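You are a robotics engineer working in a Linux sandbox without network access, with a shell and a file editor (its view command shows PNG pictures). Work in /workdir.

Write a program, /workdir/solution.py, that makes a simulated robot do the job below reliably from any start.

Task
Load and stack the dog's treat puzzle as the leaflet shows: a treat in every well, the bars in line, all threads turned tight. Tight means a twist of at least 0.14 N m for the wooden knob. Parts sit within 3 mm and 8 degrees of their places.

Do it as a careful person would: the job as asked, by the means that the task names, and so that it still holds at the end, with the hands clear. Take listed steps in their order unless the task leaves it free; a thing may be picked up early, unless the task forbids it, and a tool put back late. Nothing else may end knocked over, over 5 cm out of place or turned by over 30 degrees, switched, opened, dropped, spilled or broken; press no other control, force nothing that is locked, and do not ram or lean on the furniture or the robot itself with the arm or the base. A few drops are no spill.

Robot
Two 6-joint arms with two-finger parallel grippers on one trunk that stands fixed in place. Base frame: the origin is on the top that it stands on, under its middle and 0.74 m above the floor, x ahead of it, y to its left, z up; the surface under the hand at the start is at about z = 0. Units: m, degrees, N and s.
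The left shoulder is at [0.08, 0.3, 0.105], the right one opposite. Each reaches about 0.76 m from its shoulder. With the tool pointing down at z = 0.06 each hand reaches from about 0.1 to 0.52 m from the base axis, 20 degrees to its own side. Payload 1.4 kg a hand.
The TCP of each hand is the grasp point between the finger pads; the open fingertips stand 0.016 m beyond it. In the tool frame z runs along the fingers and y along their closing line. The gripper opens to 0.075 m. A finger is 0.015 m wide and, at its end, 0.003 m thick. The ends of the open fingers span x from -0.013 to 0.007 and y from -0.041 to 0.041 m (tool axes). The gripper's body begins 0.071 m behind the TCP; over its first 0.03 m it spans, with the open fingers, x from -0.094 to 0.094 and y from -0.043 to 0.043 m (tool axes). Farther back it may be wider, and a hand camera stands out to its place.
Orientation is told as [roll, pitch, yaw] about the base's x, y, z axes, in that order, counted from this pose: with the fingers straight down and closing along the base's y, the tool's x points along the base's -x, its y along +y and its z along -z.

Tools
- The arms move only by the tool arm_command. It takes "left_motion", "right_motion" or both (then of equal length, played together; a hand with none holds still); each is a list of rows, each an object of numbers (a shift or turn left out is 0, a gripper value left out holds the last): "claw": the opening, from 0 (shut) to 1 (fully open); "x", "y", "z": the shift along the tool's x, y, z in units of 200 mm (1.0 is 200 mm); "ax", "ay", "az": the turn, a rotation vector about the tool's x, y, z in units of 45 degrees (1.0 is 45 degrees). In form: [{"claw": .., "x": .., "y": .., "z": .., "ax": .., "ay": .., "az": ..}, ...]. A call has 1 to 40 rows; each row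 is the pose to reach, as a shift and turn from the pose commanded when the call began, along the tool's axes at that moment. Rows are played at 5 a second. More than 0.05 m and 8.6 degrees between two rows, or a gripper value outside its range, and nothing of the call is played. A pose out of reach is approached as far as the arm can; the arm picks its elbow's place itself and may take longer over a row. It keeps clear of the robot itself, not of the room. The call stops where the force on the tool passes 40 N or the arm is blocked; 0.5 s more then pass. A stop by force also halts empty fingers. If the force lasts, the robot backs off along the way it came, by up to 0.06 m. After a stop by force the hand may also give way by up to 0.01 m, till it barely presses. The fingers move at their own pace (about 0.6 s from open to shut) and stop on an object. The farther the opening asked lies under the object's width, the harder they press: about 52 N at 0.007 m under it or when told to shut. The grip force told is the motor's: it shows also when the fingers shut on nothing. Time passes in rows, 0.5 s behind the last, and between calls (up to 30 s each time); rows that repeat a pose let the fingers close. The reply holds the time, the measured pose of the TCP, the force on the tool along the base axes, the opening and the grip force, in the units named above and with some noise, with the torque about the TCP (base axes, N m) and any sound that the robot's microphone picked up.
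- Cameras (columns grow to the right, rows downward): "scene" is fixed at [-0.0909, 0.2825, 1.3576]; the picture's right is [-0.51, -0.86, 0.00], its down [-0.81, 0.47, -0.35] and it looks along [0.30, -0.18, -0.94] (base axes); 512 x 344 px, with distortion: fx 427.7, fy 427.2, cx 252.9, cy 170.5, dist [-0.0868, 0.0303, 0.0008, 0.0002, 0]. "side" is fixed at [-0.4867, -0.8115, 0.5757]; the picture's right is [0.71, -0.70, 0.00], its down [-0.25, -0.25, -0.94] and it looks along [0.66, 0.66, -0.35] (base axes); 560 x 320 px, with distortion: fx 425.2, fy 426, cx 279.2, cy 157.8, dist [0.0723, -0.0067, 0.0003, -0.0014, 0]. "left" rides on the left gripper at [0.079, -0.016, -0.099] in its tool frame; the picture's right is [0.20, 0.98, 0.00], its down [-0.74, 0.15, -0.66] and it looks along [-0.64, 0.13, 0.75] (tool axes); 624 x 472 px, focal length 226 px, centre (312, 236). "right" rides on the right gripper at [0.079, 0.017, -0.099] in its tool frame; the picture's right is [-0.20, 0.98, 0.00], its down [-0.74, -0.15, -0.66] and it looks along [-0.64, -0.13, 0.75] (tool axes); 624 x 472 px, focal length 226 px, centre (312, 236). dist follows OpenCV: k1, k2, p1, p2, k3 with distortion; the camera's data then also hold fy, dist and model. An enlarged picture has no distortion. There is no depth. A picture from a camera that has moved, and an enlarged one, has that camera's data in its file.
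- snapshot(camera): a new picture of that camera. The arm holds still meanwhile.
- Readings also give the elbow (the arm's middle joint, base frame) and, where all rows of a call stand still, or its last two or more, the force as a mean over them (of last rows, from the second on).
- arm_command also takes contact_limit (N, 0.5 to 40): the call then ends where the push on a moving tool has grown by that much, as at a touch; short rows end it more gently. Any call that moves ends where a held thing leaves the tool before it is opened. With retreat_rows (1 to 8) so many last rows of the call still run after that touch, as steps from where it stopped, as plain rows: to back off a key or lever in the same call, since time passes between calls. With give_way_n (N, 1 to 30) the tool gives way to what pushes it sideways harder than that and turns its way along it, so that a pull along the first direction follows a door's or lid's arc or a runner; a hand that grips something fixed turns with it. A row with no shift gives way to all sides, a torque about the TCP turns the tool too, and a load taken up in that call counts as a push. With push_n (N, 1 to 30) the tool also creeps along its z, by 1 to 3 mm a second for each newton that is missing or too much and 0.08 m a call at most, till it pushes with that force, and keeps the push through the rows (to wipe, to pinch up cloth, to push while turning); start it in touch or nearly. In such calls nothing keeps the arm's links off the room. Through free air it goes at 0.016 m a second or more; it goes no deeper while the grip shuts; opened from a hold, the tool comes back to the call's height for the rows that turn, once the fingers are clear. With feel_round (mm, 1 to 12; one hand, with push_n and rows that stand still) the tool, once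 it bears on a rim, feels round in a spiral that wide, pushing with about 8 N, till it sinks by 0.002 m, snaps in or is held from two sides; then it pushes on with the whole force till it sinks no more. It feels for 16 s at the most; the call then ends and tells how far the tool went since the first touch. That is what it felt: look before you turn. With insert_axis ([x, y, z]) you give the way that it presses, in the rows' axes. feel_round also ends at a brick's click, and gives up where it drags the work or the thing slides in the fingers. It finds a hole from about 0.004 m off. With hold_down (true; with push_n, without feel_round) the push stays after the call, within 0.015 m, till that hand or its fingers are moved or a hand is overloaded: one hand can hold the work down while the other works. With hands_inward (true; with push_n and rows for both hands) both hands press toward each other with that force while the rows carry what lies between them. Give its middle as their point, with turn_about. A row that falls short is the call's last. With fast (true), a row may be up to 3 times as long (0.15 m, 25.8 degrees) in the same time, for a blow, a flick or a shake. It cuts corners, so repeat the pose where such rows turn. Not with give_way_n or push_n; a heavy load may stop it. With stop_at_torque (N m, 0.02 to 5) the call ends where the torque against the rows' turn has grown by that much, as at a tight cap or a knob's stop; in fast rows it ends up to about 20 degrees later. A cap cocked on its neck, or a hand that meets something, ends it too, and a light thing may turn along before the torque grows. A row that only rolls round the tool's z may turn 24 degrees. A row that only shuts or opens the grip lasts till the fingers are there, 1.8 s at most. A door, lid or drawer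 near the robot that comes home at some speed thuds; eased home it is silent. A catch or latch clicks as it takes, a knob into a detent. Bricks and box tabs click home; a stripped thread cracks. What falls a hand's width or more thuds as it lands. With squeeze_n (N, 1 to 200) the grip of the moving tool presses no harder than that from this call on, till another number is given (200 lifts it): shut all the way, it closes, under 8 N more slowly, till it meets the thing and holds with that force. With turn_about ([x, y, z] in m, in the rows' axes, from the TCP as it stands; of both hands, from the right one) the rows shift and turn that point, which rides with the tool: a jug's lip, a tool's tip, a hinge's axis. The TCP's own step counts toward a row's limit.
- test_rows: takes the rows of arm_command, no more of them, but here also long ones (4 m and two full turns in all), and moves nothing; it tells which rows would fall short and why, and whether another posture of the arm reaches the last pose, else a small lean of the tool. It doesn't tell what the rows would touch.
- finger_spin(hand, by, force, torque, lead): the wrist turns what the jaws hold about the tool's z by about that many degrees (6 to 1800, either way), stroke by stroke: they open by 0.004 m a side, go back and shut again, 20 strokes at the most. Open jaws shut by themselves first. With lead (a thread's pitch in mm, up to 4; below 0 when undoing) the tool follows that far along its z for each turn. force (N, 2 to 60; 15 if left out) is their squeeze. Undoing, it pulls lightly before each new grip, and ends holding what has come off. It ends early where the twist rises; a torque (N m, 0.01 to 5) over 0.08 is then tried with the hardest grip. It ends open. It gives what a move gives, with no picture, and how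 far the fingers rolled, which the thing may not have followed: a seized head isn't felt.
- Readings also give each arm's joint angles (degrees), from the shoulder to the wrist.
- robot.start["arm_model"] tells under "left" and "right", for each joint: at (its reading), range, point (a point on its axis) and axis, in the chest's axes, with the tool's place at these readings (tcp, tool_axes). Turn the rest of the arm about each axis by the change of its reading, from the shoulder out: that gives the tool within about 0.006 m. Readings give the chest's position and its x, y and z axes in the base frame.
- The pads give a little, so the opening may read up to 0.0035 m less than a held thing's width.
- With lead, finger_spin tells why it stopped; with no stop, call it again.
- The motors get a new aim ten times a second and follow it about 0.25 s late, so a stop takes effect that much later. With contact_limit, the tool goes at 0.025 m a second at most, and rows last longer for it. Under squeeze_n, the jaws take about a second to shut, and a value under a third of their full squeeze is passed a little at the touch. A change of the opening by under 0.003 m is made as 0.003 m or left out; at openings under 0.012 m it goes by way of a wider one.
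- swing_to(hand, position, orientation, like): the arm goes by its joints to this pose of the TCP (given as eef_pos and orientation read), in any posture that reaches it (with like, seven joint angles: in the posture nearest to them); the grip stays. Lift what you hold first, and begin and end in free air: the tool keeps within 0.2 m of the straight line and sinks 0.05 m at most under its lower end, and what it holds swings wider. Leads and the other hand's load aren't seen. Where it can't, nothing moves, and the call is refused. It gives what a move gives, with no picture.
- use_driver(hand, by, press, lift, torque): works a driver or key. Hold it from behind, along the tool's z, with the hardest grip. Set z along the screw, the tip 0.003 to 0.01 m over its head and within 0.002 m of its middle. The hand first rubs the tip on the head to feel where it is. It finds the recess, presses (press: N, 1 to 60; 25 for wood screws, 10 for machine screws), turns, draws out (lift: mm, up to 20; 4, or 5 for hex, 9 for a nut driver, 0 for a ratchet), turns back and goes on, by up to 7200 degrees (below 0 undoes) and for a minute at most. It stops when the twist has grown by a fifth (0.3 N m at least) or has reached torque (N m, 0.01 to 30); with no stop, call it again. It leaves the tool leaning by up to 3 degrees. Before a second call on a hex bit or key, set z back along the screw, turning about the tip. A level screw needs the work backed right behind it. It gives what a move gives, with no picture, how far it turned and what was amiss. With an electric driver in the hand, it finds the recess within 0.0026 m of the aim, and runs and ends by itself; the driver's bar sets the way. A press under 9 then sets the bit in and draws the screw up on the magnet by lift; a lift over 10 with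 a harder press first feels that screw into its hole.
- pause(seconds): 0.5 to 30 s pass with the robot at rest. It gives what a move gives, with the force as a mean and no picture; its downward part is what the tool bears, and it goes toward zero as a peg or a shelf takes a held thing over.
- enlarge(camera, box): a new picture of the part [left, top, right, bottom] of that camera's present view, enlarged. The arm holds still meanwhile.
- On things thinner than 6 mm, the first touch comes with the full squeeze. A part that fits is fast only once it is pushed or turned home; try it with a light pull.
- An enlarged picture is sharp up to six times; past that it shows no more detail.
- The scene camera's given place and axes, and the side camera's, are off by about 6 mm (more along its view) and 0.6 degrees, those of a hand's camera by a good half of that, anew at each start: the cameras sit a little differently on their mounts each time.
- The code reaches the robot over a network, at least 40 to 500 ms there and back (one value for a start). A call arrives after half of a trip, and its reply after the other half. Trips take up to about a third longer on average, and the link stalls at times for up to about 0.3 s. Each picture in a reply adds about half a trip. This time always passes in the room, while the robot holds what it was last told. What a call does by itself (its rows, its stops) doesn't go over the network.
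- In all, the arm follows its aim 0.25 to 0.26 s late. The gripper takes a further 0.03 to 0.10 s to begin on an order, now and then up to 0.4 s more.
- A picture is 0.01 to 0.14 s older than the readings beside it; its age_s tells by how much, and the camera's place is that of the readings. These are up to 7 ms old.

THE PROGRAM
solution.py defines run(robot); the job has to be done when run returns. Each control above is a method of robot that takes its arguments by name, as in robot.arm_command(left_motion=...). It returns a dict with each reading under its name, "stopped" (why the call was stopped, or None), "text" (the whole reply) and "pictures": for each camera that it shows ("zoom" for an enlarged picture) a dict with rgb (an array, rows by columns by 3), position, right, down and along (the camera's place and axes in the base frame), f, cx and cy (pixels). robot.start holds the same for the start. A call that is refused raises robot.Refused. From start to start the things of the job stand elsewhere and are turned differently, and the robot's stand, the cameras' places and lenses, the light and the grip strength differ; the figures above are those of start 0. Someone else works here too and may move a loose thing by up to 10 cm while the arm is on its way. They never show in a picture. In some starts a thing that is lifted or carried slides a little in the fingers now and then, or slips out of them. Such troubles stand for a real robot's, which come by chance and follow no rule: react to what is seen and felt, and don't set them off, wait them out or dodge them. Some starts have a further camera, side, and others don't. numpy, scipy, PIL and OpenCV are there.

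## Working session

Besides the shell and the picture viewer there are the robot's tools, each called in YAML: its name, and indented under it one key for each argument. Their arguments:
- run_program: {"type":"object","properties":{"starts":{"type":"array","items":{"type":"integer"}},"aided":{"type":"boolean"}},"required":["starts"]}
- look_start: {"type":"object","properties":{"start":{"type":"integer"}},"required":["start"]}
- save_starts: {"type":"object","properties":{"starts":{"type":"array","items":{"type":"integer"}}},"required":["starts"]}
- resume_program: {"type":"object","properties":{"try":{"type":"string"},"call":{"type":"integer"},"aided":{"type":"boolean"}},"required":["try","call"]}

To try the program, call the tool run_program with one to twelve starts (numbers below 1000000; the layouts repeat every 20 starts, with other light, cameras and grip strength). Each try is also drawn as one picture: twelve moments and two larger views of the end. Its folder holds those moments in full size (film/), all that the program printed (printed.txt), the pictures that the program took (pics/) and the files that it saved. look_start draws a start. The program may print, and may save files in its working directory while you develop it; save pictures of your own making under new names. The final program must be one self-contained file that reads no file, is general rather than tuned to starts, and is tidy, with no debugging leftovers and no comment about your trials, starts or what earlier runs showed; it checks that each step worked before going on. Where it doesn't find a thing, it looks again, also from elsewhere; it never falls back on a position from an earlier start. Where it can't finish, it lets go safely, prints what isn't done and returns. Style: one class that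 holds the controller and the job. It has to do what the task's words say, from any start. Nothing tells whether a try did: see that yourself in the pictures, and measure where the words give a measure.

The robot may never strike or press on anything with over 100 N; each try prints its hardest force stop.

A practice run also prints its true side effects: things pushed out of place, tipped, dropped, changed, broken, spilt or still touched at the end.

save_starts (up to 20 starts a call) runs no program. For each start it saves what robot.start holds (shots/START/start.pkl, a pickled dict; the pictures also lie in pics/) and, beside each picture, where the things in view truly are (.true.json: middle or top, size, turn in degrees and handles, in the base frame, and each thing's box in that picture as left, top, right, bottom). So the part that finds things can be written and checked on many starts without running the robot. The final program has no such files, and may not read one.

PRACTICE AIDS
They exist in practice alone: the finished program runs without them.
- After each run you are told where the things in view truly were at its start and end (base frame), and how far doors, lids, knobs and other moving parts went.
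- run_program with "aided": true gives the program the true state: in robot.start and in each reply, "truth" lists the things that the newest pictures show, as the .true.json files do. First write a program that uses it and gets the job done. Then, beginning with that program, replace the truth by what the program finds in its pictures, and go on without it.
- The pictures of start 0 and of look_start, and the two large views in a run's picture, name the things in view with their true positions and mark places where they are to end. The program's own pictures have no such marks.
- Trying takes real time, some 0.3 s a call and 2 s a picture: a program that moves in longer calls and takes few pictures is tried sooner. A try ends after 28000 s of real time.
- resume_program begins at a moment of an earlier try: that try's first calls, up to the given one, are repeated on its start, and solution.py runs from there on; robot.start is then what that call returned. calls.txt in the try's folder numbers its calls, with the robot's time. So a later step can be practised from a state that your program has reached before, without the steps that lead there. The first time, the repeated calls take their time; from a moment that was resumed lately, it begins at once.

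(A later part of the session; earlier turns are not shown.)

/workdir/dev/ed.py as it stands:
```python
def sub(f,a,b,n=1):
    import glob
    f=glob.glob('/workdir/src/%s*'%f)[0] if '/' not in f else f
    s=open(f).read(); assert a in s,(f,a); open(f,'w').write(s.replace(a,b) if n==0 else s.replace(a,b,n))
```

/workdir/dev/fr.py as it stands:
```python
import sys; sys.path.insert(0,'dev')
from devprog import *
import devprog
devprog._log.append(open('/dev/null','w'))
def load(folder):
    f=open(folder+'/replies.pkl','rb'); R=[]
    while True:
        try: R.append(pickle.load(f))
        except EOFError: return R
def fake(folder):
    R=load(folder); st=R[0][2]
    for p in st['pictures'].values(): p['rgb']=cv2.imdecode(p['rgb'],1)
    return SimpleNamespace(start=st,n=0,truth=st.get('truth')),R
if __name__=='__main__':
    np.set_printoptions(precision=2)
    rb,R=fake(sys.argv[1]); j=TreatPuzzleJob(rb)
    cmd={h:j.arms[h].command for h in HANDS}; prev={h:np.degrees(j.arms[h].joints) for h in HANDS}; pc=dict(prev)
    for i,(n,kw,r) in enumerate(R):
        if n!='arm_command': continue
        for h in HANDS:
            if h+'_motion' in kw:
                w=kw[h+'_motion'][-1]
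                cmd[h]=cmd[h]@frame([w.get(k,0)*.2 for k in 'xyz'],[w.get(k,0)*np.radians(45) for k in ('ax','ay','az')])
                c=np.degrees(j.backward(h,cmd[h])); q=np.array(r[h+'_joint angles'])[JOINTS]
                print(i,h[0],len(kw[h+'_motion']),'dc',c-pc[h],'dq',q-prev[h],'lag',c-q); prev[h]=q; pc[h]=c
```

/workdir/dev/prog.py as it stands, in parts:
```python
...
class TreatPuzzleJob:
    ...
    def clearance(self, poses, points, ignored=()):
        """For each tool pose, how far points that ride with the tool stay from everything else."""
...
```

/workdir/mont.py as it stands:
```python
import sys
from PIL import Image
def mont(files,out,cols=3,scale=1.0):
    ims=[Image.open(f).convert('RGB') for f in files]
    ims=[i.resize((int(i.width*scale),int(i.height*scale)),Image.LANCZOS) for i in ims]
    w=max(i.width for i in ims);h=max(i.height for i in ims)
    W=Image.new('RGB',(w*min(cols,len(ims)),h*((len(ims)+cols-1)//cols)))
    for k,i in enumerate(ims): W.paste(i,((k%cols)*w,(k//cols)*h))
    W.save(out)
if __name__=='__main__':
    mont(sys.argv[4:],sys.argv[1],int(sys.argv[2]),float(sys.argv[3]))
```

```bash
cd /workdir && cat src/70_job.py src/99_run.py build.sh dev/harness.py dev/p1.py dev/q1.py L A dev/ed.py; ls dev runs
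```

```text
    # ---- The job ----

    def calibrate(self):
        """Finds where each hand and its camera truly are, from the fingers and from things seen in the survey."""
        for hand, names in (("left", ["blue bar", "yellow bar", "red bar"]), ("right", ["treat tray"])):
            found = self.look_from_above(hand, ["base"], 0.05)
            self.measure(self.view(hand, apply(self.pose(hand), self.visible_edges(None, hand)[:, 0]), 0.01), hand)
            if not found or not self.look_from_above(hand, names, 0.03):
                self.forget_all()
                raise Trouble(f"the {hand} hand's camera doesn't see what the scene camera saw")
        self.calibrated = True

    def fill(self, seat):
        """Gets a fitting part into a seat."""
        names = [name for name in self.present(self.seated.values()) if name.startswith(seat.part)]
        if not names or "base" in self.missing:
            raise Trouble(f"the {'base' if names else seat.part} can't be found")
        name = next((name for name in names if self.in_seat(name, seat)), None)
        hand = self.nearer_hand(self.seat_pose(seat))
        if name is None:
            name = max(names, key=lambda name: self.choose_hold(name, seat)[0])
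            hold, second = self.pick(name, seat)
            for _ in range(2):
                if second:
                    spot = self.free_spot(name, [hold, second])
                    self.put_down(hold.hand, spot @ self.easiest_side(hold.hand, spot, 0.03))
                    hold, second = self.pick(name, seat)
            hand = hold.hand
            self.place(hand, seat)
        else:
            self.believe(name, self.pose(name), [1, 1, 0.3], [0.3, 0.3, 3], seat.support)
        self.true_up(hand, name, seat)
        self.seated[seat] = name
        for lower, bar in self.seated.items():
            if bar == seat.support and self.misfit(bar, self.seat_pose(lower))[2] > 4.5:
                self.true_up(hand, bar, lower)

    def let_go(self):
        """Puts back what a hand still holds, and notes what has slipped out."""
        for hand, arm in self.arms.items():
            name = self.held_by(hand)
            if name and self.gripping(hand):
                self.put_down(hand, arm.source)
            elif name:
                self.believe(name, self.pose(name), [1, 1, 1], [1, 1, 1])
                self.missing.add(name)
                self.set_grip(hand, self.opening(hand) + 0.01)
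            if self.clearance(self.pose(hand), self.hand_points(self.opening(hand))) < 0.012:
                self.straight(hand, up(0.03) @ self.pose(hand))

    def work(self):
        self.let_go()
        self.survey()
        if not self.calibrated:
            raise Trouble("not found: " + ", ".join(sorted(self.missing)))
        for seat in SEATS:
            if seat not in self.seated:
                self.fill(seat)
        self.screw_down()

    def run(self):
        setbacks = Counter()
        while not self.tight and setbacks[len(self.seated)] < 6:
            try:
                self.work()
            except (Trouble, self.robot.Refused) as trouble:
                print(f"Setback: {trouble}")
                setbacks[len(self.seated)] += 1
        with suppress(Trouble, self.robot.Refused):
            self.let_go()
        for hand in HANDS:
            with suppress(Trouble, self.robot.Refused):
                self.park(hand)
        undone = [f"placing a {seat.part}" for seat in SEATS if seat not in self.seated]
        print("The puzzle is loaded and tight." if self.tight else f"Not done: {', '.join(undone + ['tightening'])}.")

def run(robot):
    TreatPuzzleJob(robot).run()
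#!/bin/bash
# build.sh final | dev [experiment.py]
cd /workdir
cat src/*.py > dev/prog.py
cat dev/prog.py dev/harness.py > dev/devprog.py
if [ "$1" = final ]; then cp dev/prog.py solution.py; else cat dev/devprog.py $2 > solution.py; fi
python3 -c "import ast;ast.parse(open('solution.py').read())"

# ======== development harness ========
import pickle, time, os, traceback, copy
np.set_printoptions(suppress=True, linewidth=220, precision=1)
class Tap:
    def __init__(s, robot):
        s.r = robot; s.start = robot.start; s.Refused = robot.Refused; s.n = 0; s.truth = robot.start.get('truth')
        s.f = open('replies.pkl', 'wb'); s.dump('start', {}, robot.start)
    def dump(s, name, kw, r):
        r = dict(r); r['pictures'] = {c: dict(p, rgb=cv2.imencode('.png', p['rgb'])[1]) for c, p in r.get('pictures', {}).items()}
        pickle.dump((name, kw, r), s.f); s.f.flush()
    def __getattr__(s, name):
        def call(**kw):
            s.n += 1
            r = getattr(s.r, name)(**kw); s.dump(name, kw, r)
            if r.get('pictures') and r.get('truth'): s.truth = r['truth']
            extra = {k: v for k, v in r.items() if not k.startswith(('left_', 'right_', 'chest', 'time_s', 'text', 'pictures', 'truth', 'taken', 'stops so far')) and 'joints allow' not in k and v and name != 'enlarge'}
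            if extra: LOG('   !!', s.n, name, extra)
            return r
        return call
_log = []; _ims = {}
def LOG(*a):
    if not _log: _log.append(open('log.txt', 'w', buffering=1))
    _log[0].write(' '.join(map(str, a)) + '\n')
def PS(T): return '%s %s' % (T[:3, 3] * 1e3, np.degrees([lean(T), heading(T)]))
class Dev(TreatPuzzleJob):
    save_fits = True
    def follow(s, hand, path, opening=None, touching=False, **o):
        ok = super().follow(hand, path, opening, touching, **o)
        G, T = s.tool_at(hand, path[-1]), s.pose(hand)
        LOG('  mv', s.robot.n, hand[0], len(path), 'T' if touching else '', G[:3, 3] * 1e3, 'err', (T - G)[:3, 3] * 1e3, np.degrees(rotvec_of(T @ inverse(G))), 'F', s.reply[hand + '_force'], 'op', s.opening(hand))
        return ok
    def set_grip(s, hand, opening, **o):
        super().set_grip(hand, opening, **o); LOG('  grip', s.robot.n, hand[0], round(opening, 4), '->', s.opening(hand), s.reply[hand + '_grip_force'])
    def view(s, camera, points, margin):
        v = super().view(camera, points, margin); v.n = s.robot.n; return v
    def truth_of(s, n):
        P = s.pose(n); c = [t for t in s.robot.truth or [] if all(w in t['name'].split() for w in n.split() if not w.isdigit())]
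        if not c or s.things[n].parent in HANDS and 0: return ''
        t = min(c, key=lambda t: np.linalg.norm(t['centre'] - P[:3, 3])); mid = apply(P, np.array([0, 0, t['size'][2] / 2]))[0]
        return 'vs truth %s yaw %.1f tilt %s' % ((mid - t['centre']) * 1e3, wrap(np.degrees(heading(P)) - t['yaw'], 180), t['tilt'])
    def fit(s, view, n):
        if s.save_fits: s.checkpoint('f%03d' % s.robot.n, (view, n))
        share, state, cov = super().fit(view, n)
        old = s.state; C = view.camera
        if _ims.get('v') is not view: _ims['v'] = view; _ims['im'] = (255 * (np.clip(view.rgb[..., ::-1], 0, 255) / 255) ** .8).astype(np.uint8).copy()
        im = _ims['im']
        A = inverse(s.camera_pose(C)) @ s.pose(n); s.state = state; B = inverse(s.camera_pose(C)) @ s.pose(n)
        E = s.visible_edges(view, n)
        LOG('  see', s.robot.n, C[0], n, len(E), 'q=%.2f' % share, PS(s.pose(n)), 'moved', s.camera_pose(C)[:3, :3] @ (B - A)[:3, 3] * 1e3, '' if n in HANDS else s.truth_of(n))
        for u in s.pixels(view, apply(B, E[:, 0])): cv2.circle(im, tuple(int(v) for v in u * 16), 10, (255, 255, 0) if share > .5 else (255, 0, 255), -1, cv2.LINE_AA, 4)
        s.state = old
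        cv2.putText(im, str(s.robot.n), (5, 25), 0, .9, (255, 255, 255), 2)
        os.makedirs('fits', exist_ok=True); cv2.imwrite('fits/%03d.jpg' % s.robot.n, im)
        return share, state, cov
    def fill(s, seat):
        s.checkpoint('s%d' % SEATS.index(seat)); super().fill(seat)
    def choose_hold(s, name, *a):
        t = time.time(); r = super().choose_hold(name, *a); LOG('  plan', name, '%.2f' % r[0], *['%s ease %.2f turn %d/%g tilt %d op %.3f' % (h.hand, h.ease, h.key[2].turn, h.key[2].shift, h.key[3], h.opening) for h in r[1:] if h], '%.1fs' % (time.time() - t)); return r
    def enter(s, name, g):
        r = super().enter(name, g); LOG('  enter', name, g.view.camera, '%.2f' % g.score, r and PS(s.pose(name)) + s.truth_of(name)); return r
    def true_up(s, hand, name, seat):
        super().true_up(hand, name, seat); LOG('= seated', name, np.array(s.misfit(name, s.seat_pose(seat))) * [1e3, 1e3, 1], '@', s.robot.n)
    def tighten(s, *a):
        r = super().tighten(*a); LOG('= twist %.2f' % r, 'tilt %.0f' % (180 - np.degrees(lean(a[1]))), a[0]); return r
    def screw_down(s):
        s.checkpoint('screw'); super().screw_down(); LOG('= knob', np.array(s.misfit('knob', s.seat_pose(SEATS[-1])))[:2] * 1e3)
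    def work(s):
        s.checkpoint('w')
        try: super().work()
        except Exception as e: LOG('= TROUBLE', e, '@', s.robot.n, [f.name for f in traceback.extract_tb(e.__traceback__) if f.name != 'f'][3:]); raise
    def checkpoint(s, tag, extra=None):
        os.makedirs('ck', exist_ok=True); f = 'ck/%s.pkl' % tag
        while os.path.exists(f): f = f[:-4] + 'b.pkl'
        if extra: v = copy.copy(extra[0]); v.logs = None; v.rgb = cv2.imencode('.png', np.clip(np.rint(v.rgb), 0, 255).astype(np.uint8))[1]; extra = (v, extra[1])
        else: LOG('== checkpoint', tag, 'call', s.robot.n)
        d = {k: v for k, v in s.__dict__.items() if k != 'robot'}; d['seated'] = {tuple(k): v for k, v in s.seated.items()}; d['attempts'] = Counter(); d['reply'] = {k: v for k, v in s.reply.items() if k != 'pictures'}
        pickle.dump((d, s.robot.n, extra), open(f, 'wb'))
    @classmethod
    def restore(cls, robot, folder, tag):
        s = cls.__new__(cls); d, n, extra = pickle.load(open('%s/ck/%s.pkl' % (folder, tag), 'rb')); s.__dict__.update(d); s.robot = robot; robot.n = n; s.seated = {Seat(*k): v for k, v in s.seated.items()}
        s.origin = getattr(s, 'origin', None) or ('/workdir/runs/010_start8' if '012_' in folder else os.path.abspath(folder))
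        robot.start = pickle.load(open(s.origin + '/replies.pkl', 'rb'))[2]
        for p in robot.start['pictures'].values(): p['rgb'] = cv2.imdecode(p['rgb'], 1)
        if extra: extra[0].rgb = cv2.imdecode(extra[0].rgb, 1).astype(np.float32)
        return (s, *extra) if extra else s
def _traced(name):
    def f(s, *a, **k):
        LOG('>', name, *[x for x in a if isinstance(x, (str, int))], '@', s.robot.n, 't', s.reply['time_s'])
        return getattr(TreatPuzzleJob, name)(s, *a, **k)
    return f
for _n in ('survey', 'pick', 'place', 'take', 'land', 'put_down', 'let_go', 'calibrate', 'free_spot', 'approach'):
    if hasattr(TreatPuzzleJob, _n): setattr(Dev, _n, _traced(_n))
def run(robot):
    j = Dev(Tap(robot))
    try: j.run()
    except Exception: LOG(traceback.format_exc()); print('EXC', traceback.format_exc()[-300:])
    j.checkpoint('end')
    if robot.start.get('truth'): j.robot.snapshot(camera='scene')
import sys; sys.path.insert(0,'dev')
from fr import *
import json
def world(L,pitch=0):
    st=pickle.load(open(f'shots/{L}/start.pkl','rb')); j=TreatPuzzleJob(SimpleNamespace(start=st)); seen={}
    for f in __import__('glob').glob(f'shots/{L}/pics/*.true.json'):
        for t in json.load(open(f))['things']: seen[(t['name'],tuple(t['centre']))]=t
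    T=list(seen.values())
    for n in SORTS:
        c=[t for t in T if all(w in t['name'].split() for w in n.split() if not w.isdigit())]
        k=int(n[-1])-1 if n[-1].isdigit() else 0
        if len(c)<=k: continue
        t=c[k]; j.believe(n,frame(t['centre'][:2]+[t['foot_top_z'][0]],[0,0,np.radians(t['yaw']+90*('tray' in n))]),[1,1,1],[1,1,1]); j.missing.discard(n)
    j.leaflet_foot=[t for t in T if t['name']=='leaflet'][0]['centre'][0]-.1
    for h in HANDS: j.state[j.slots[h][3]]=np.radians(pitch)
    return j
if __name__=='__main__':
  for L in range(int(sys.argv[1]),20,2):
    j=world(L); out='%2d'%L; t=time.time()
    for seat in SEATS:
        names=[n for n in j.present(j.seated.values()) if n.startswith(seat.part)]
        if not names: out+=' ?'; j.believe(seat.part,j.seat_pose(seat),[1]*3,[1]*3) if seat.part in SORTS else 0; continue
        (r,h,s),n=max(((j.choose_hold(n,seat),n) for n in names),key=lambda p:p[0][0])
        out+=' %.1f%s%d%s'%(r,h.hand[0],h.key[3],'E' if h.key[2].turn else '')
        if s:
            P=j.free_spot(n,[h,s]); j.believe(n,P,[1]*3,[1]*3); r2,h2,s2=j.choose_hold(n,seat); out+='(%.1f>%.1f%s%s)'%(h.ease,r2,h2.hand[0],'!' if s2 else '')
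        j.believe(n,j.seat_pose(seat),[1]*3,[1]*3,seat.support); j.seated[seat]=n
    h,P=j.knob_hold(); print(out,'knob',h[0],round(180-np.degrees(lean(P))),'%.0fs'%(time.time()-t),flush=True)
from d1 import *
from collections import defaultdict
np.set_printoptions(precision=2)
Q=defaultdict(list)
for folder in sys.argv[1:]:
    for f in sorted(glob.glob(folder+'/ck/f*.pkl')):
        j,v,n=Dev.restore(SimpleNamespace(),folder,os.path.basename(f)[:-4])
        q=TreatPuzzleJob.fit(j,v,n)[0]
        if q: Q[(SORTS[n][0] if n in SORTS else 'hand'),v.camera=='scene'].append((round(float(q),2),folder[14:]+':'+os.path.basename(f)[1:4]))
for k in sorted(Q): print(k,len(Q[k]),'med',np.median([q for q,_ in Q[k]]),' '.join('%.2f@%s'%x for x in sorted(Q[k])[:8] if x[0]<.76))
#!/bin/bash
# L folder pattern [from] [to]
d=/workdir/runs/${1/_/_start}; [ -d $d ] || d=$(ls -d /workdir/runs/$1* | head -1)
grep -E "${2:-.}" $d/log.txt | sed 's/  */ /g; s/\[ /[/g' | cut -c1-${W:-150} | sed -n "${3:-1},${4:-70}p"
#!/bin/bash
# A run from to : log lines between calls
d=/workdir/runs/${1/_/_start}
awk -v a=$2 -v b=$3 '{ if ($1=="mv"||$1=="see"||$1=="grip"||$1=="!!") n=$2; if (n>=a && n<=b) print }' $d/log.txt | sed 's/  */ /g; s/\[ /[/g' | cut -c1-${W:-135}
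def sub(f,a,b,n=1):
    import glob
    f=glob.glob('/workdir/src/%s*'%f)[0] if '/' not in f else f
    s=open(f).read(); assert a in s,(f,a); open(f,'w').write(s.replace(a,b) if n==0 else s.replace(a,b,n))
dev:
base.py
cal.pkl
cands0.pkl
cands1.pkl
d1.py
d2.py
d3.py
d4.py
d5.py
d6.py
devprog.py
e1.py
e2.py
e3.py
e4.py
e5.py
e6.py
e7.py
ed.py
fr.py
harness.py
kin.py
m1.py
m10.py
m11.py
m2.py
m3.py
m4.py
m5.py
m6.py
m7.py
m8.py
m9.py
meas.py
p1.py
prog.py
q1.py
r.py
src_v1
t1.py

runs:
002_start13
003_start14
004_start18
005_start18
005_start19
005_start38
006_start18
007_start8
008_start8
009_start8
010_start8
011_start8
012_start8
013_start8
014_start8
015_start8
016_start8
017_start8
018_start0
018_start1
018_start10
018_start12
018_start19
018_start28
018_start6
018_start9
019_start0
019_start13
019_start14
019_start5
```

```bash
cd /workdir && export OMP_NUM_THREADS=1 OPENBLAS_NUM_THREADS=1 && python3 - <<'E'
import sys; sys.path.insert(0,'dev')
from ed import sub
sub('50','''                blocked = self.clearance(tools, between * [1, 1 + sum(play) / grip.width, 1], [name]) < -0.001
''','''                gap = between * [1, 1 + sum(play) / grip.width, 1]
                blocked = 0 if drop else self.clearance(tools, gap, [name]) < -0.001
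''')
E
./build.sh dev; (python3 dev/p1.py 0 > /tmp/p0.txt & python3 dev/p1.py 1 > /tmp/p1.txt; wait); sort -n /tmp/p0.txt /tmp/p1.txt; cat dev/r.py
```

```text
 0 0.3r20(1.0>0.9l) 0.8r20 1.0l-12 0.3r20(1.0>0.9l) 0.8r20 1.0l-12 0.5l20 0.3r10E(1.0>0.9l) 0.9l-12 0.3r30 knob l 3 4s
 1 0.9r15 0.9r15 1.0l20 0.9r15 0.9r15 1.0l20 0.9r15 0.7r15 1.0l10 1.1r0 knob r 0 3s
 2 0.9r15 0.9r15 1.1l10 0.9r15 0.9r15 1.1l10 0.9r15 0.9r15 1.1l0 1.1r10 knob l 0 2s
 3 0.9r15 0.8r20 1.1l10 0.9r15 0.3r20 1.1l10 0.9r15 0.3r10E(1.0>0.9l) 1.0l10 1.1r10 knob l 0 3s
 4 0.9r15 0.4r25 1.1l10 0.9r15 0.3r20(1.0>0.9l) 1.1l10 0.8r20 0.3r10E(1.0>0.9l) 1.1l0 0.8r20 knob l 0 4s
 5 0.7r20 0.3r20 1.1l10 0.5r25 0.3r0E(0.8>0.9l) 1.1l10 0.7l20 0.3r0E(0.8>0.9l) 1.1l0 0.8r20 knob l 0 3s
 6 0.9r15 0.3r10E(0.9>0.9l) 1.1l10 0.9r15 0.9r15 1.1l10 0.9r15 0.3r10E(0.9>0.9l) 1.0l10 1.1r10 knob l 0 3s
 7 0.4r25 0.9r15 1.1l10 0.7l20 0.9r15 1.1l10 0.7l20 0.9r15 1.0l0 0.9r20 knob l 0 2s
 8 0.9r15 0.3r20 1.1l10 0.9r15 0.3r10E(1.0>0.9l) 1.1l10 0.9r15 0.3r-12(0.6>0.9l) 0.6l-12 1.1r10 knob l 0 3s
 9 0.9r15 0.7l20 1.1l10 0.9r15 0.7l20 1.1l10 0.9r15 0.3r10E(0.9>0.9l) 1.1l0 0.9r20 knob l 0 3s
10 0.9r15 0.3r0E(0.9>0.9l) 1.1l10 0.9r15 0.3r20(1.0>0.9l) 1.1l10 0.9r15 0.3r20(1.0>0.9l) 1.0l10 0.7r20 knob l 0 4s
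11 0.5r25 0.8r15 1.1l10 0.3r20(1.0>0.9l) 0.8r15 1.1l10 0.3l25 0.3r-12(0.8>0.9l) 1.0l10 0.8r20 knob l 0 3s
12 0.9r15 0.9r15 0.9l-12 0.9r15 0.9r15 0.9l-12 0.9r15 0.9r15 0.9l-12 1.1r0 knob r 0 2s
13 0.9r15 0.5r20 0.8l30 0.9r15 0.5r20 0.8l30 0.9r15 0.5r25 0.8l-12 0.9r20 knob r 9 2s
14 0.9r15 0.1r10(0.3>0.9r) 1.1l10 0.9r15 0.9r15 1.1l10 0.9r15 0.9r15 1.0l10 1.1r10 knob r 1 3s
15 0.4l20 0.9r15 1.1l10 0.7l20 0.9r15 1.1l10 0.5l20 0.3r20 1.1l0 0.8r20 knob l 0 2s
16 0.8r20 0.9r15 1.1l10 0.8r20 0.9r15 1.1l10 0.8r20 0.9r15 0.6l-12 1.1r10 knob l 0 2s
17 0.9r15 0.9r15 1.1l10 0.9r15 0.9r15 1.1l10 0.9r15 0.3r10 1.0l10 1.1r0 knob r 0 2s
18 0.9r15 0.8r20 1.1l10 0.9r15 0.8r20 1.1l10 0.9r15 0.8r20 1.0l10 1.0r20 knob l 0 2s
19 0.9r15 0.9r15 1.1l10 0.9r15 0.9r15 1.1l10 0.9r15 0.3l25 1.0l10 1.1r10 knob r 0 3s
def run(robot):
    j = Dev(Tap(robot))
    for h in HANDS: j.park(h)
    j.view('scene', [[x, y, 0] for x in (0.12, 0.58) for y in (-0.48, 0.54)], 0.0)
    for x in (0.22, 0.42):
        for y in (-0.4, -0.2, 0.0, 0.2, 0.4): j.view('scene', [[x + a, y + b, 0] for a in (-.1, .1) for b in (-.1, .1)], 0.02)
    for h, p in (('right', [.3, -.35, 0]), ('right', [.33, -.15, 0]), ('left', [.33, .3, 0])):
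        j.travel(h, j.vantage(h, np.array(p), (0.28, 0.26))); j.view(h, [p], 0.16)
```

```bash
cd /workdir && W=170 ./A 019_13 240 290; ./L 019_0 "^= "; ./L 019_14 "^= "
```

```text
 mv 240 l 6 T [404.4 0.4 87.8] err [-0.4 -0. 2.2] [-0.2 0.1 -0. ] F [1.9, -0.4, 3.5] op 0.0555
 grip 241 l 0.0715 -> 0.0715 0.2
 mv 242 l 5 [404. 0.4 123.1] err [-1. 0.1 -1.3] [0.2 0.2 -0.1] F [-5.1, 3.3, -2.4] op 0.0715
 mv 243 l 14 [382.6 34.8 164.3] err [-0.4 0.1 1.9] [-0.1 -0.3 0.1] F [-1.0, 1.6, -2.1] op 0.0745
 see 244 l red bar 103 q=0.95 [403.1 -4.4 72. ] [0.3 74. ] moved [0.3 -0.2 0. ] vs truth [0.1 1.6 -0. ] yaw -0.0 tilt 0
 see 244 l base 151 q=0.74 [403.3 -3.9 -0.1] [0.1 73.9] moved [0.4 0.1 -0.1] vs truth [0.3 2. 0.4] yaw -0.1 tilt 0
= seated red bar [0.6 0.1 0. ] @ 244
== checkpoint s9 call 244
 plan knob 0.93 right ease 0.96 turn 0/-0.003 tilt 20 op 0.055 0.2s
> pick knob @ 244 t 522.1
 plan knob 0.93 right ease 0.96 turn 0/-0.003 tilt 20 op 0.055 0.2s
> approach knob @ 244 t 522.1
 mv 245 l 27 [26. 529.4 163.4] err [-1.7 3.1 -0.1] [0. 0.3 0.5] F [0.2, 2.9, 1.9] op 0.0745
 mv 246 r 19 [446.3 -273.5 67. ] err [-0.3 0.9 -1.9] [0.1 0. -0.2] F [-4.8, -1.7, -0.7] op 0.054
 see 247 r knob 67 q=0.68 [452.1 -274.5 3.9] [0. -10.5] moved [-0.3 -1. -0.6] vs truth [0.1 0.5 -0.1] yaw 79.5 tilt 0
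 see 247 r treat tray 17 q=0.00 [370.3 -274.4 0.2] [0.1 0.2] moved [0. 0. 0.] vs truth [0.3 0.6 0.2] yaw -89.8 tilt 0
> take knob @ 247 t 534.6
 mv 248 r 4 [446.5 -273.5 56.8] err [-0.3 -0.4 -1.9] [-0. 0.2 0.2] F [-0.9, -0.5, 1.0] op 0.054
 mv 249 r 7 [446.5 -273.5 26.9] err [0.8 -0.3 1.1] [0. 0.2 -0. ] F [1.2, -0.3, 0.8] op 0.054
 grip 250 r 0 -> 0.0345 27.5
 mv 251 r 5 [447. -273.6 51.5] err [0.5 0.3 -0. ] [0.1 -0.1 0. ] F [-1.2, 0.6, -1.7] op 0.0345
> place right @ 251 t 543.6
 mv 252 r 19 [373.8 19.5 133. ] err [-0.2 -0.1 0.2] [0.2 -0. -0.3] F [3.9, 2.3, 0.8] op 0.0345
 see 253 r knob 51 q=0.78 [376.7 22.7 110.9] [0.2 43.6] moved [-0.4 -0.2 1.8] vs truth [-0.2 1.6 0.9] yaw 79.6 tilt 0
 see 254 r base 112 q=0.76 [403.2 -3.8 -0.1] [0.1 73.9] moved [-0.2 0.5 0.3] vs truth [0.2 2.1 0.4] yaw -0.1 tilt 0
 see 254 r red bar 81 q=0.85 [402.8 -4.3 72. ] [0.3 73.9] moved [0.1 0. 0. ] vs truth [-0.1 1.7 -0. ] yaw -0.1 tilt 0
 mv 255 r 6 [400. -7.1 127.4] err [-1.3 0.3 -1.7] [-0. 0.2 0.2] F [-2.4, -1.2, 0.2] op 0.0345
 mv 256 r 1 [400. -7.1 125.8] err [0.2 0.2 0.3] [0.1 -0. -0.1] F [0.3, 0.7, 0.5] op 0.0345
> land right base @ 256 t 553.1
 mv 257 r 8 T [400. -7.1 113.8] err [-0.4 0.4 6.6] [0.4 -0.6 0.1] F [4.0, 2.3, 2.5] op 0.0345
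 mv 258 r 4 [399.6 -6.7 139.5] err [0.3 0.1 0.1] [-0.1 -0. 0.1] F [-4.9, -3.2, -2.0] op 0.0345
= TROUBLE the knob doesn't go down into its place @ 258 ['fill', 'place', 'land']
== checkpoint w call 258
> let_go @ 258 t 557.5
> put_down right @ 258 t 557.5
 mv 259 r 17 [447.8 -273.7 51.3] err [0.7 -1.7 0.4] [0.1 0. 0.1] F [0.0, 0.5, 0.8] op 0.0345
 mv 260 r 1 [447.7 -273.8 49.3] err [0.5 -1.2 1.7] [0.1 -0. 0.1] F [0.7, 0.2, 0.1] op 0.0345
 mv 261 r 6 T [447.7 -273.8 29.2] err [-0.5 -0. -0.3] [0.1 -0.1 -0.1] F [0.8, -0.1, 0.9] op 0.0345
> land right @ 261 t 565.2
 mv 262 r 5 T [447.7 -273.8 23.7] err [-0.2 -0. 2.3] [0.1 -0.1 -0.1] F [0.6, 0.6, 3.9] op 0.0345
 grip 263 r 0.0505 -> 0.0505 0.1
 mv 264 r 5 [446.9 -273.9 53.7] err [-0.1 0.1 -1.7] [-0. 0.3 0. ] F [0.4, 0.3, -2.3] op 0.0505
 mv 265 r 5 [446.8 -273.8 82. ] err [-0.6 0. -0.8] [-0. 0.1 0. ] F [-0.7, 0.1, -2.3] op 0.0505
> survey @ 265 t 572.9
 mv 266 r 19 [43.5 -507.8 161.4] err [0.5 0.2 0.1] [0.3 0.1 -0. ] F [1.3, -2.0, 1.7] op 0.0505
 see 267 s treat tray 96 q=0.99 [370.3 -274.3 0.2] [0.1 0.1] moved [0. 0. 0.] vs truth [0.3 0.7 0.2] yaw -89.9 tilt 0
 see 268 s parts tray 110 q=0.76 [376.8 281.7 -0.7] [0.1 0. ] moved [-0.3 0.2 -0. ] 
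 see 269 s base 178 q=0.79 [403.1 -3.9 -0.1] [0.1 74. ] moved [-0. -0.1 0.1] vs truth [0.2 2. 0.4] yaw -0.0 tilt 0
== checkpoint s9 call 270
 plan knob 0.93 right ease 0.96 turn 0/-0.003 tilt 20 op 0.055 0.2s
> pick knob @ 270 t 577.7
 plan knob 0.93 right ease 0.96 turn 0/-0.003 tilt 20 op 0.055 0.2s
> approach knob @ 270 t 577.7
 mv 271 r 21 [446.6 -276.4 66.9] err [-0.6 -0.2 0.3] [0.1 0.1 -0. ] F [-4.5, -0.6, -0.9] op 0.0545
 see 272 r knob 64 q=0.72 [452.4 -274.5 3.6] [0. -8.9] moved [0.7 0.1 -0.9] vs truth [-0.6 1.5 -0.4] yaw 81.1 tilt 0
 see 272 r treat tray 16 q=0.00 [369.6 -274.4 0.2] [0.1 0.1] moved [0. 0. 0.] vs truth [-0.4 0.6 0.2] yaw -89.9 tilt 0
> take knob @ 272 t 585.3
 mv 273 r 3 [447.1 -276.5 56.7] err [-1.3 -0.1 0.1] [0. -0.1 -0. ] F [0.0, 0.1, 1.0] op 0.0545
 mv 274 r 7 [447.1 -276.6 26.6] err [0.1 -0.4 0.6] [-0. -0.1 -0. ] F [0.1, -0.2, 2.1] op 0.0545
 grip 275 r 0 -> 0.035 25.9
 mv 276 r 5 [446.9 -276.9 51.5] err [0.3 0. 0.4] [-0. 0.1 0.1] F [-1.1, -0.1, -2.4] op 0.035
> place right @ 276 t 594.2
 mv 277 r 20 [372.2 19.2 132.3] err [-0.4 -0.7 -1.1] [-0.1 0.1 0. ] F [4.2, 3.8, 2.2] op 0.0348
 see 278 r knob 54 q=0.86 [375.8 22.4 108.8] [2.4 14. ] moved [-0.1 0. 1.2] vs truth [-0.4 1.8 0.8] yaw 76.0 tilt 0
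 see 279 r base 112 q=0.76 [402.5 -4. -0. ] [0.1 73.8] moved [-0.3 0.4 0.3] vs truth [-0.5 1.9 0.5] yaw -0.2 tilt 0
 see 279 r red bar 80 q=0.86 [402.1 -4.5 72. ] [0.2 73.8] moved [-0. 0. 0.1] vs truth [-0.9 1.5 0. ] yaw -0.2 tilt 0
 mv 280 r 6 [398.6 -7.2 127.6] err [-0.3 1.7 0.3] [0.2 -0. 0. ] F [-4.8, -2.7, -2.8] op 0.0348
 mv 281 r 1 [398.7 -7.3 127.9] err [0.1 0.6 1.4] [0.2 -0.1 0. ] F [0.2, 0.8, -0.2] op 0.0348
 mv 282 r 1 [397.9 -6.3 125.7] err [1. 1.2 1.6] [0.3 -0.3 0.1] F [2.6, 1.8, 1.7] op 0.0348
 mv 283 r 1 [398.7 -7.3 127.2] err [0.3 0.2 -0. ] [0. -0.1 -0. ] F [-2.8, -4.0, -2.8] op 0.0348
> land right base @ 283 t 606.3
 mv 284 r 8 T [398.6 -7.2 114.1] err [0.5 -0.8 2.8] [0.1 -0.2 -0.2] F [2.5, 3.7, 3.2] op 0.0348
 grip 285 r 0.0508 -> 0.0508 0.2
 mv 286 r 4 [398.7 -8.7 134.7] err [-0.8 -0.5 -0.3] [-0. -0. -0.] F [-4.2, -3.2, -2.5] op 0.0508
 mv 287 r 4 [397.7 -32. 162.6] err [0.5 0.9 -1. ] [-0. 0. 0.2] F [-2.8, -1.7, -2.3] op 0.0747
 see 288 r knob 72 q=0.67 [403.1 -4. 93.9] [0.1 13.7] moved [-0.1 1.3 -0.2] vs truth [0.1 2. -0.1] yaw 75.7 tilt 0
 see 288 r base 97 q=0.63 [402.6 -4. -0. ] [0.1 73.8] moved [0.7 0. 0.2] vs truth [-0.4 1.9 0.5] yaw -0.2 tilt 0
= seated knob [0.1 7.8 0. ] @ 288
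== checkpoint screw call 288
 mv 289 r 4 [362.3 -61.4 193.6] err [0.9 -0.4 0.5] [-0.2 0.1 0.1] F [4.6, 3.7, 2.7] op 0.0747
 see 290 r red bar 91 q=0.98 [402.6 -4.3 72. ] [0.2 73.9] moved [0.2 0.1 -0.3] vs truth [-0.4 1.6 -0. ] yaw -0.1 tilt 0
 see 290 r base 146 q=0.88 [402.8 -3.7 -0. ] [0.1 73.9] moved [0.2 -0.3 -0.1] vs truth [-0.2 2.2 0.5] yaw -0.1 tilt 0
 see 290 r knob 74 q=0.80 [402.9 -3.8 93.7] [0.1 14. ] moved [0.1 0. -0.1] vs truth [-0.1 2.2 -0.3] yaw 76.0 tilt 0
= TROUBLE the right arm was stopped (stopped in row 6 (right hand): the held thing left the tool; the commanded pose is now the measured one) @ 52 ['f
= seated beige treat 2 [2. -0.1 0.4] @ 96
= seated beige treat 1 [0.6 0. 0.5] @ 116
= seated blue bar [0.8 0.2 0. ] @ 139
= seated brown treat 1 [0.9 -0. 1.1] @ 157
= seated brown treat 2 [1.9 -0.1 1.6] @ 191
= seated yellow bar [0.5 0. 0. ] @ 217
= seated green treat 2 [0.2 -0.1 0.1] @ 240
= seated green treat 1 [2. 0.1 0.3] @ 276
= TROUBLE the red bar catches on the post @ 291 ['fill', 'place']
= seated red bar [0.5 0. 0.1] @ 325
= seated knob [0.5 8.3 0.2] @ 346
= twist 0.28 tilt 1 left
= knob [0.1 -0.4]
= seated beige treat 1 [1.6 -0.1 0.6] @ 39
= TROUBLE the beige treat 2 isn't in the fingers @ 46 ['fill', 'place', 'check_grip']
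= seated beige treat 2 [0.6 0. 0.5] @ 76
= seated blue bar [0.9 0. 0.1] @ 100
= TROUBLE the brown treat 1 isn't where it should be @ 105 ['fill', 'pick', 'approach', 'lose']
= TROUBLE the brown treat 2 isn't where it should be @ 117 ['fill', 'pick', 'approach', 'lose']
= seated brown treat 1 [0.5 -0. 0.3] @ 142
= seated brown treat 2 [0.3 -0.1 0.9] @ 160
= seated yellow bar [0.4 0.1 0.1] @ 180
= TROUBLE the green treat 2 isn't where it should be @ 185 ['fill', 'pick', 'approach', 'lose']
= TROUBLE the green treat 1 isn't where it should be @ 196 ['fill', 'pick', 'approach', 'lose']
= seated green treat 1 [1.7 -0.1 0.4] @ 219
= seated green treat 2 [0.9 -0. 0.4] @ 236
= seated red bar [1. -0.2 0. ] @ 254
= TROUBLE the knob isn't where it should be @ 259 ['fill', 'pick', 'approach', 'lose']
= TROUBLE the knob doesn't go down into its place @ 278 ['fill', 'place', 'land']
= seated knob [0.3 7.8 0.3] @ 311
= twist 0.43 tilt 1 right
= knob [0.2 -0.1]
```

```bash
cd /workdir && python3 mont.py view/m.png 3 0.6 runs/019_start0/fits/024.jpg runs/019_start14/fits/016.jpg runs/019_start0/fits/278.jpg runs/019_start0/fits/286.jpg  runs/019_start13/fits/253.jpg runs/019_start13/fits/288.jpg; ./A 019_0 24 24;  ./A 019_14 16 16; ./A 019_0 278 291
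```

```text
 see 24 l blue bar 202 q=1.00 [388.3 378.8 4. ] [0. 90.2] moved [0.7 2.4 0. ] vs truth [8.3 -1.2 0. ] yaw 0.2 tilt 0
 see 24 l yellow bar 169 q=0.99 [473.2 378.5 4. ] [0.1 90.2] moved [-0.2 0.2 -0.3] vs truth [8.2 -1.5 0. ] yaw 0.2 tilt 0
 see 24 l red bar 110 q=0.58 [302.1 393.5 3.9] [0. 90.2] moved [0.2 -0. -0.2] vs truth [7.1 13.5 -0.1] yaw 0.2 tilt 0
 see 16 l blue bar 221 q=0.99 [374.2 275.9 4. ] [0. 90.1] moved [-0.1 -4.7 -1.9] vs truth [-5.8 -4.1 0. ] yaw 0.1 tilt 0
 see 16 l yellow bar 158 q=1.00 [459.1 276.1 4. ] [0. 89.8] moved [5. 6.6 0.3] vs truth [-5.9 -3.9 0. ] yaw -0.2 tilt 0
 see 16 l red bar 142 q=0.70 [288.6 268.1 4. ] [0. 90.3] moved [0.5 0.1 -0.5] vs truth [-6.5 -11.9 -0. ] yaw 0.3 tilt 0
 see 278 l red bar 96 q=0.74 [299.3 393.8 4.1] [0. 90.] moved [0.1 -1.4 -0.3] vs truth [4.3 13.8 0.1] yaw 0.0 tilt 0
 see 278 l parts tray 28 q=0.45 [381.8 371. -0.4] [0.4 -0.1] moved [2.8 0.8 0.6] vs truth [1.7 -9.1 -0.4] yaw 89.9 tilt 0
> take red bar @ 278 t 572.0
 mv 279 l 4 [299.3 391.1 49.1] err [-0.5 1.1 0.4] [0.2 0.2 -0.3] F [-1.0, 0.1, 1.6] op 0.072
 mv 280 l 6 [299.3 391.1 24.1] err [1. 1.1 0.6] [0.1 0.1 0.1] F [0.4, 0.1, 1.9] op 0.072
 mv 281 l 1 [299.3 391.2 24.5] err [0.4 0.2 0.4] [-0. -0.2 -0.1] F [0.2, -0.7, -0.6] op 0.072
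 grip 282 l 0 -> 0.055 52.0
 mv 283 l 5 [298.9 391. 49.7] err [-0.1 0.1 -0.8] [0. 0. 0.] F [-0.7, -0.6, -3.8] op 0.055
> place left @ 283 t 581.2
 mv 285 l 40 [368.8 121.1 129.8] err [-3.5 1.1 -1.2] [0.5 0.7 -0.2] F [1.4, -1.3, 1.4] op 0.055
 see 286 l red bar 86 q=0.57 [364.9 122.4 105.9] [1.9 -109.8] moved [0.7 2.3 -1.9] vs truth [-0.2 -14.8 -2.1] yaw 0.2 tilt 1
 see 287 l base 43 q=0.65 [422.7 99.8 0.1] [0.2 70.9] moved [-0. 0.3 -0.2] vs truth [4.8 -1.2 0.6] yaw -0.1 tilt 0
 see 287 l yellow bar 102 q=0.87 [422.5 99.4 50.2] [0.1 -109.2] moved [-0.1 0.1 0.1] vs truth [4.5 -1.6 0.2] yaw -0.2 tilt 0
 mv 288 l 8 [423.6 100.5 127.8] err [-1.9 1.5 -1.6] [0.4 0.2 -0.1] F [-4.8, 1.2, -2.8] op 0.055
 mv 289 l 1 [423.7 100.4 126.3] err [1. -0.1 -0.1] [0. -0.3 0.1] F [3.2, -1.2, 1.1] op 0.055
 mv 290 l 6 T [423.7 100.4 111.8] err [-0.5 0.7 7.5] [-0.3 -0.9 -0. ] F [4.6, -1.9, 4.6] op 0.055
 mv 291 l 5 [423.7 100.4 131.8] err [-1.3 1. -2.5] [0.2 0.1 -0. ] F [-3.4, 1.7, -2.7] op 0.055
= TROUBLE the red bar catches on the post @ 291 ['fill', 'place']
== checkpoint w call 291
> let_go @ 291 t 600.1
> put_down left @ 291 t 600.1
```

View /workdir/view/m.png

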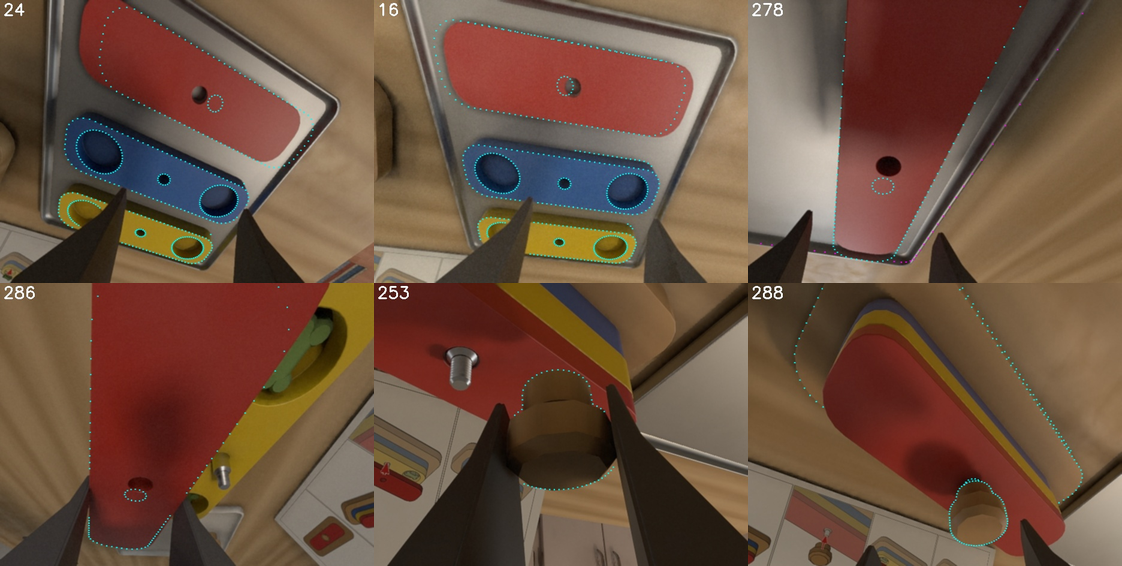

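```bash
cd /workdir && ./L 019_0 "red bar" 1 4; ./L 019_14 "red bar" 1 4; ./L 019_13 "red bar" 1 4; ./L 019_0 "bar|base|tray" 1 14; python3 mont.py view/m.png 3 0.6 runs/019_start0/fits/009.jpg runs/019_start14/fits/009.jpg runs/019_start13/fits/009.jpg
```

```text
 enter red bar scene 1.28 [314.8 383.7 4. ] [0. 90.]vs truth [19.8 3.7 0. ] yaw 0.0 tilt 0
 see 9 s red bar 110 q=0.62 [317.3 385. 4. ] [0. 90.] moved [2.6 1.2 -0.1] vs truth [22.3 5. -0. ] yaw 0.0 tilt 0
 see 24 l red bar 110 q=0.58 [302.1 393.5 3.9] [0. 90.2] moved [0.2 -0. -0.2] vs truth [7.1 13.5 -0.1] yaw 0.2 tilt 0
 see 60 s red bar 110 q=0.61 [299.2 394.7 3.9] [0. 90.] moved [0. -0. -0.] vs truth [4.2 14.7 -0.1] yaw 0.0 tilt 0
 enter red bar scene 1.30 [275.5 265.4 4. ] [0. 90.]vs truth [-19.5 -14.6 0. ] yaw 0.0 tilt 0
 see 9 s red bar 149 q=0.52 [280.2 263.2 4. ] [0. 90.3] moved [3.8 -1.9 0.3] vs truth [-14.8 -16.8 0. ] yaw 0.3 tilt 0
 see 16 l red bar 142 q=0.70 [288.6 268.1 4. ] [0. 90.3] moved [0.5 0.1 -0.5] vs truth [-6.5 -11.9 -0. ] yaw 0.3 tilt 0
 see 54 s red bar 149 q=0.50 [288.6 267.6 4.1] [0. 90.3] moved [-0.1 0. 0.1] vs truth [-6.4 -12.4 0.1] yaw 0.3 tilt 0
 enter red bar scene 1.27 [304.7 297.4 4. ] [0. 90.]vs truth [9.7 17.4 0. ] yaw 0.0 tilt 0
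 see 9 s red bar 155 q=0.94 [295.6 294.2 4. ] [0. 90.6] moved [-9.9 -2.7 0.4] vs truth [0.6 14.2 0. ] yaw 0.6 tilt 0
 see 15 l red bar 103 q=0.97 [294.8 285.6 4. ] [0. 90.3] moved [0.1 -0.4 -0. ] vs truth [-0.2 5.6 0. ] yaw 0.3 tilt 0
 see 87 s red bar 155 q=0.98 [294.6 282.8 4.1] [0. 90.1] moved [-0. -0.1 0.1] vs truth [-0.4 2.8 0.1] yaw 0.1 tilt 0
 enter treat tray scene 1.10 [392. -176. 0.] [0. 0.]
 see 4 s treat tray 96 q=0.97 [394. -166.3 -0. ] [0. -0.4] moved [-0.8 -0.3 -0.6] 
 enter parts tray scene 1.12 [400. 382. 0.] [0. 0.]vs truth [20. 2. 0.] yaw -90.0 tilt 0
 see 5 s parts tray 110 q=0.75 [405.4 365. 0.1] [0. -0.1] moved [-2.6 1.9 11. ] vs truth [25.4 -15. 0.1] yaw 89.9 tilt 0
 enter base scene 1.16 [438. 102. 0.] [0. 70.]vs truth [20. 1. 0.5] yaw -1.0 tilt 0
 see 6 s base 332 q=0.70 [445.1 93.1 0. ] [0. 70.6] moved [8.9 -7.9 0.6] vs truth [27.1 -7.9 0.5] yaw -0.4 tilt 0
 enter blue bar scene 1.25 [400.5 383.7 4. ] [0. 90.]vs truth [20.5 3.7 0. ] yaw 0.0 tilt 0
 see 7 s blue bar 207 q=1.00 [405.5 371.4 4. ] [0. 90.] moved [6.3 -10.8 0.8] vs truth [25.5 -8.6 0. ] yaw 0.0 tilt 0
 enter yellow bar scene 1.23 [486.3 383.7 4. ] [0. 90.]vs truth [21.3 3.7 0. ] yaw 0.0 tilt 0
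 see 8 s yellow bar 212 q=1.00 [488.4 369.4 4.1] [0. 90.1] moved [4.7 -12.4 1.1] vs truth [23.4 -10.6 0.1] yaw 0.1 tilt 0
 enter red bar scene 1.28 [314.8 383.7 4. ] [0. 90.]vs truth [19.8 3.7 0. ] yaw 0.0 tilt 0
 see 9 s red bar 110 q=0.62 [317.3 385. 4. ] [0. 90.] moved [2.6 1.2 -0.1] vs truth [22.3 5. -0. ] yaw 0.0 tilt 0
 see 21 l base 314 q=0.81 [429.9 97.3 0. ] [0. 70.9] moved [-19.5 6.1 -2.7] vs truth [11.9 -3.7 0.5] yaw -0.1 tilt 0
 see 24 l blue bar 202 q=1.00 [388.3 378.8 4. ] [0. 90.2] moved [0.7 2.4 0. ] vs truth [8.3 -1.2 0. ] yaw 0.2 tilt 0
```

View /workdir/view/m.png

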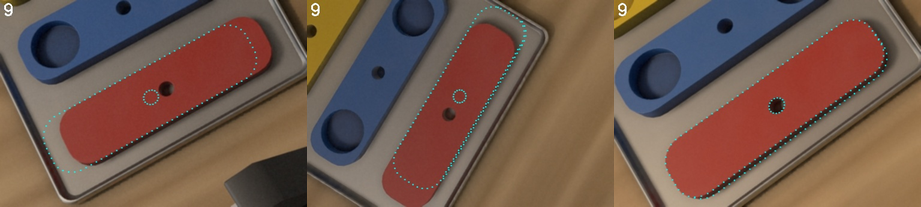

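```bash
cd /workdir && export OMP_NUM_THREADS=1 OPENBLAS_NUM_THREADS=1 && cat dev/d1.py | head -20; (python3 dev/q1.py runs/019_start0 runs/019_start13 > /tmp/q0.txt & python3 dev/q1.py runs/019_start14 > /tmp/q1.txt; wait); cat /tmp/q0.txt /tmp/q1.txt
```

```text
import sys; sys.path.insert(0,'dev')
from fr import *
import glob
WORKSPACE = np.array([[0.08, -0.56], [0.6, 0.6]])
def mkview(j, kw, r):
    p=r['pictures']['zoom']; rgb=cv2.GaussianBlur(cv2.imdecode(p['rgb'],1).astype(np.float32),(0,0),.8)
    return SimpleNamespace(camera=kw['camera'], rgb=rgb, focal=p['f'], size=np.array(rgb.shape[1::-1]), centre=np.array([p['cx'],p['cy']])-.5)
def plan_view(self, view, height, cell):
    xs, ys = (np.arange(*span, cell) for span in WORKSPACE.T)
    grid = np.stack(np.broadcast_arrays(xs, ys[:, None], height), axis=-1)
    seen = self.open_to_view(view, grid.reshape(-1, 3)).reshape(grid.shape[:2])
    part = np.ix_(seen.any(axis=1), seen.any(axis=0))
    return grid[part], self.sample(view.rgb, self.pixels(view, apply(inverse(self.camera_pose(view.camera)), grid[part]))), seen[part]
def scores(self, view, kind):
    form = SHAPES[kind]
    cell, step = (0.001, 10) if form.fillet>.001 else (0.002, 2)
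    height = np.mean(form.solids[0][5:]) if form.fillet>.001 else form.height
    grid, rgb, seen = plan_view(self, view, height + 0.002, cell)
    pad = int(np.hypot(*form.solids[0][2:4]) / cell) + 20
    maps = np.pad([cv2.GaussianBlur(layer, (0, 0), 0.8) * seen for layer in self.edge_maps(rgb)], ((0, 0), (pad, pad), (pad, pad)))
('bar', False) 39 med 0.96 
('bar', True) 9 med 0.99 
('base', False) 41 med 0.76 0.52@13:232 0.60@0:287 0.62@0:205 0.63@13:213 0.65@0:150 0.66@0:228 0.67@0:217 0.67@0:264
('base', True) 7 med 0.79 0.73@0:006 0.75@0:302
('cover', False) 17 med 0.83 0.46@0:024 0.57@0:286 0.59@0:278 0.75@0:313
('cover', True) 6 med 0.8999999999999999 0.47@0:060 0.49@0:009
('hand', False) 4 med 0.985 
('knob', False) 12 med 0.75 0.62@0:349 0.70@0:346 0.73@0:334 0.73@13:247 0.74@13:253 0.75@13:272 0.75@13:288
('knob', True) 2 med 0.9 
('parts tray', False) 8 med 0.905 0.12@0:119 0.39@0:278
('parts tray', True) 7 med 0.99 0.71@0:005
('treat', False) 47 med 0.86 0.03@13:130 0.16@0:034 0.20@0:032 0.20@0:036 0.20@0:038 0.37@0:042 0.67@0:191 0.69@0:085
('treat', True) 13 med 0.86 0.69@0:010 0.75@0:010
('treat tray', False) 12 med 1.0 
('treat tray', True) 7 med 0.99 
('bar', False) 19 med 0.95 0.66@14:171 0.72@14:079
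('bar', True) 6 med 0.72 0.43@14:008 0.44@14:007 0.71@14:053 0.73@14:052
('base', False) 20 med 0.725 0.54@14:304 0.57@14:274 0.60@14:254 0.63@14:180 0.64@14:246 0.65@14:100 0.66@14:171 0.66@14:229
('base', True) 8 med 0.73 0.43@14:006 0.71@14:189 0.71@14:290 0.73@14:109 0.73@14:121 0.73@14:200
('cover', False) 8 med 0.855 0.49@14:016 0.72@14:274
('cover', True) 7 med 0.63 0.40@14:054 0.41@14:009 0.62@14:057 0.63@14:111 0.65@14:123 0.67@14:201 0.68@14:190
('hand', False) 2 med 1.0 
('knob', False) 11 med 0.75 0.11@14:259 0.14@14:257 0.58@14:293 0.63@14:267 0.75@14:295 0.75@14:297
('knob', True) 2 med 0.8200000000000001 
('parts tray', False) 4 med 0.9 0.43@14:079
('parts tray', True) 8 med 1.0 
('treat', False) 27 med 0.85 0.04@14:115 0.04@14:117 0.09@14:196 0.17@14:185 0.17@14:194 0.22@14:105 0.24@14:183 0.32@14:103
('treat', True) 11 med 0.88 
('treat tray', False) 12 med 1.0 
('treat tray', True) 9 med 0.99 0.37@14:049
```

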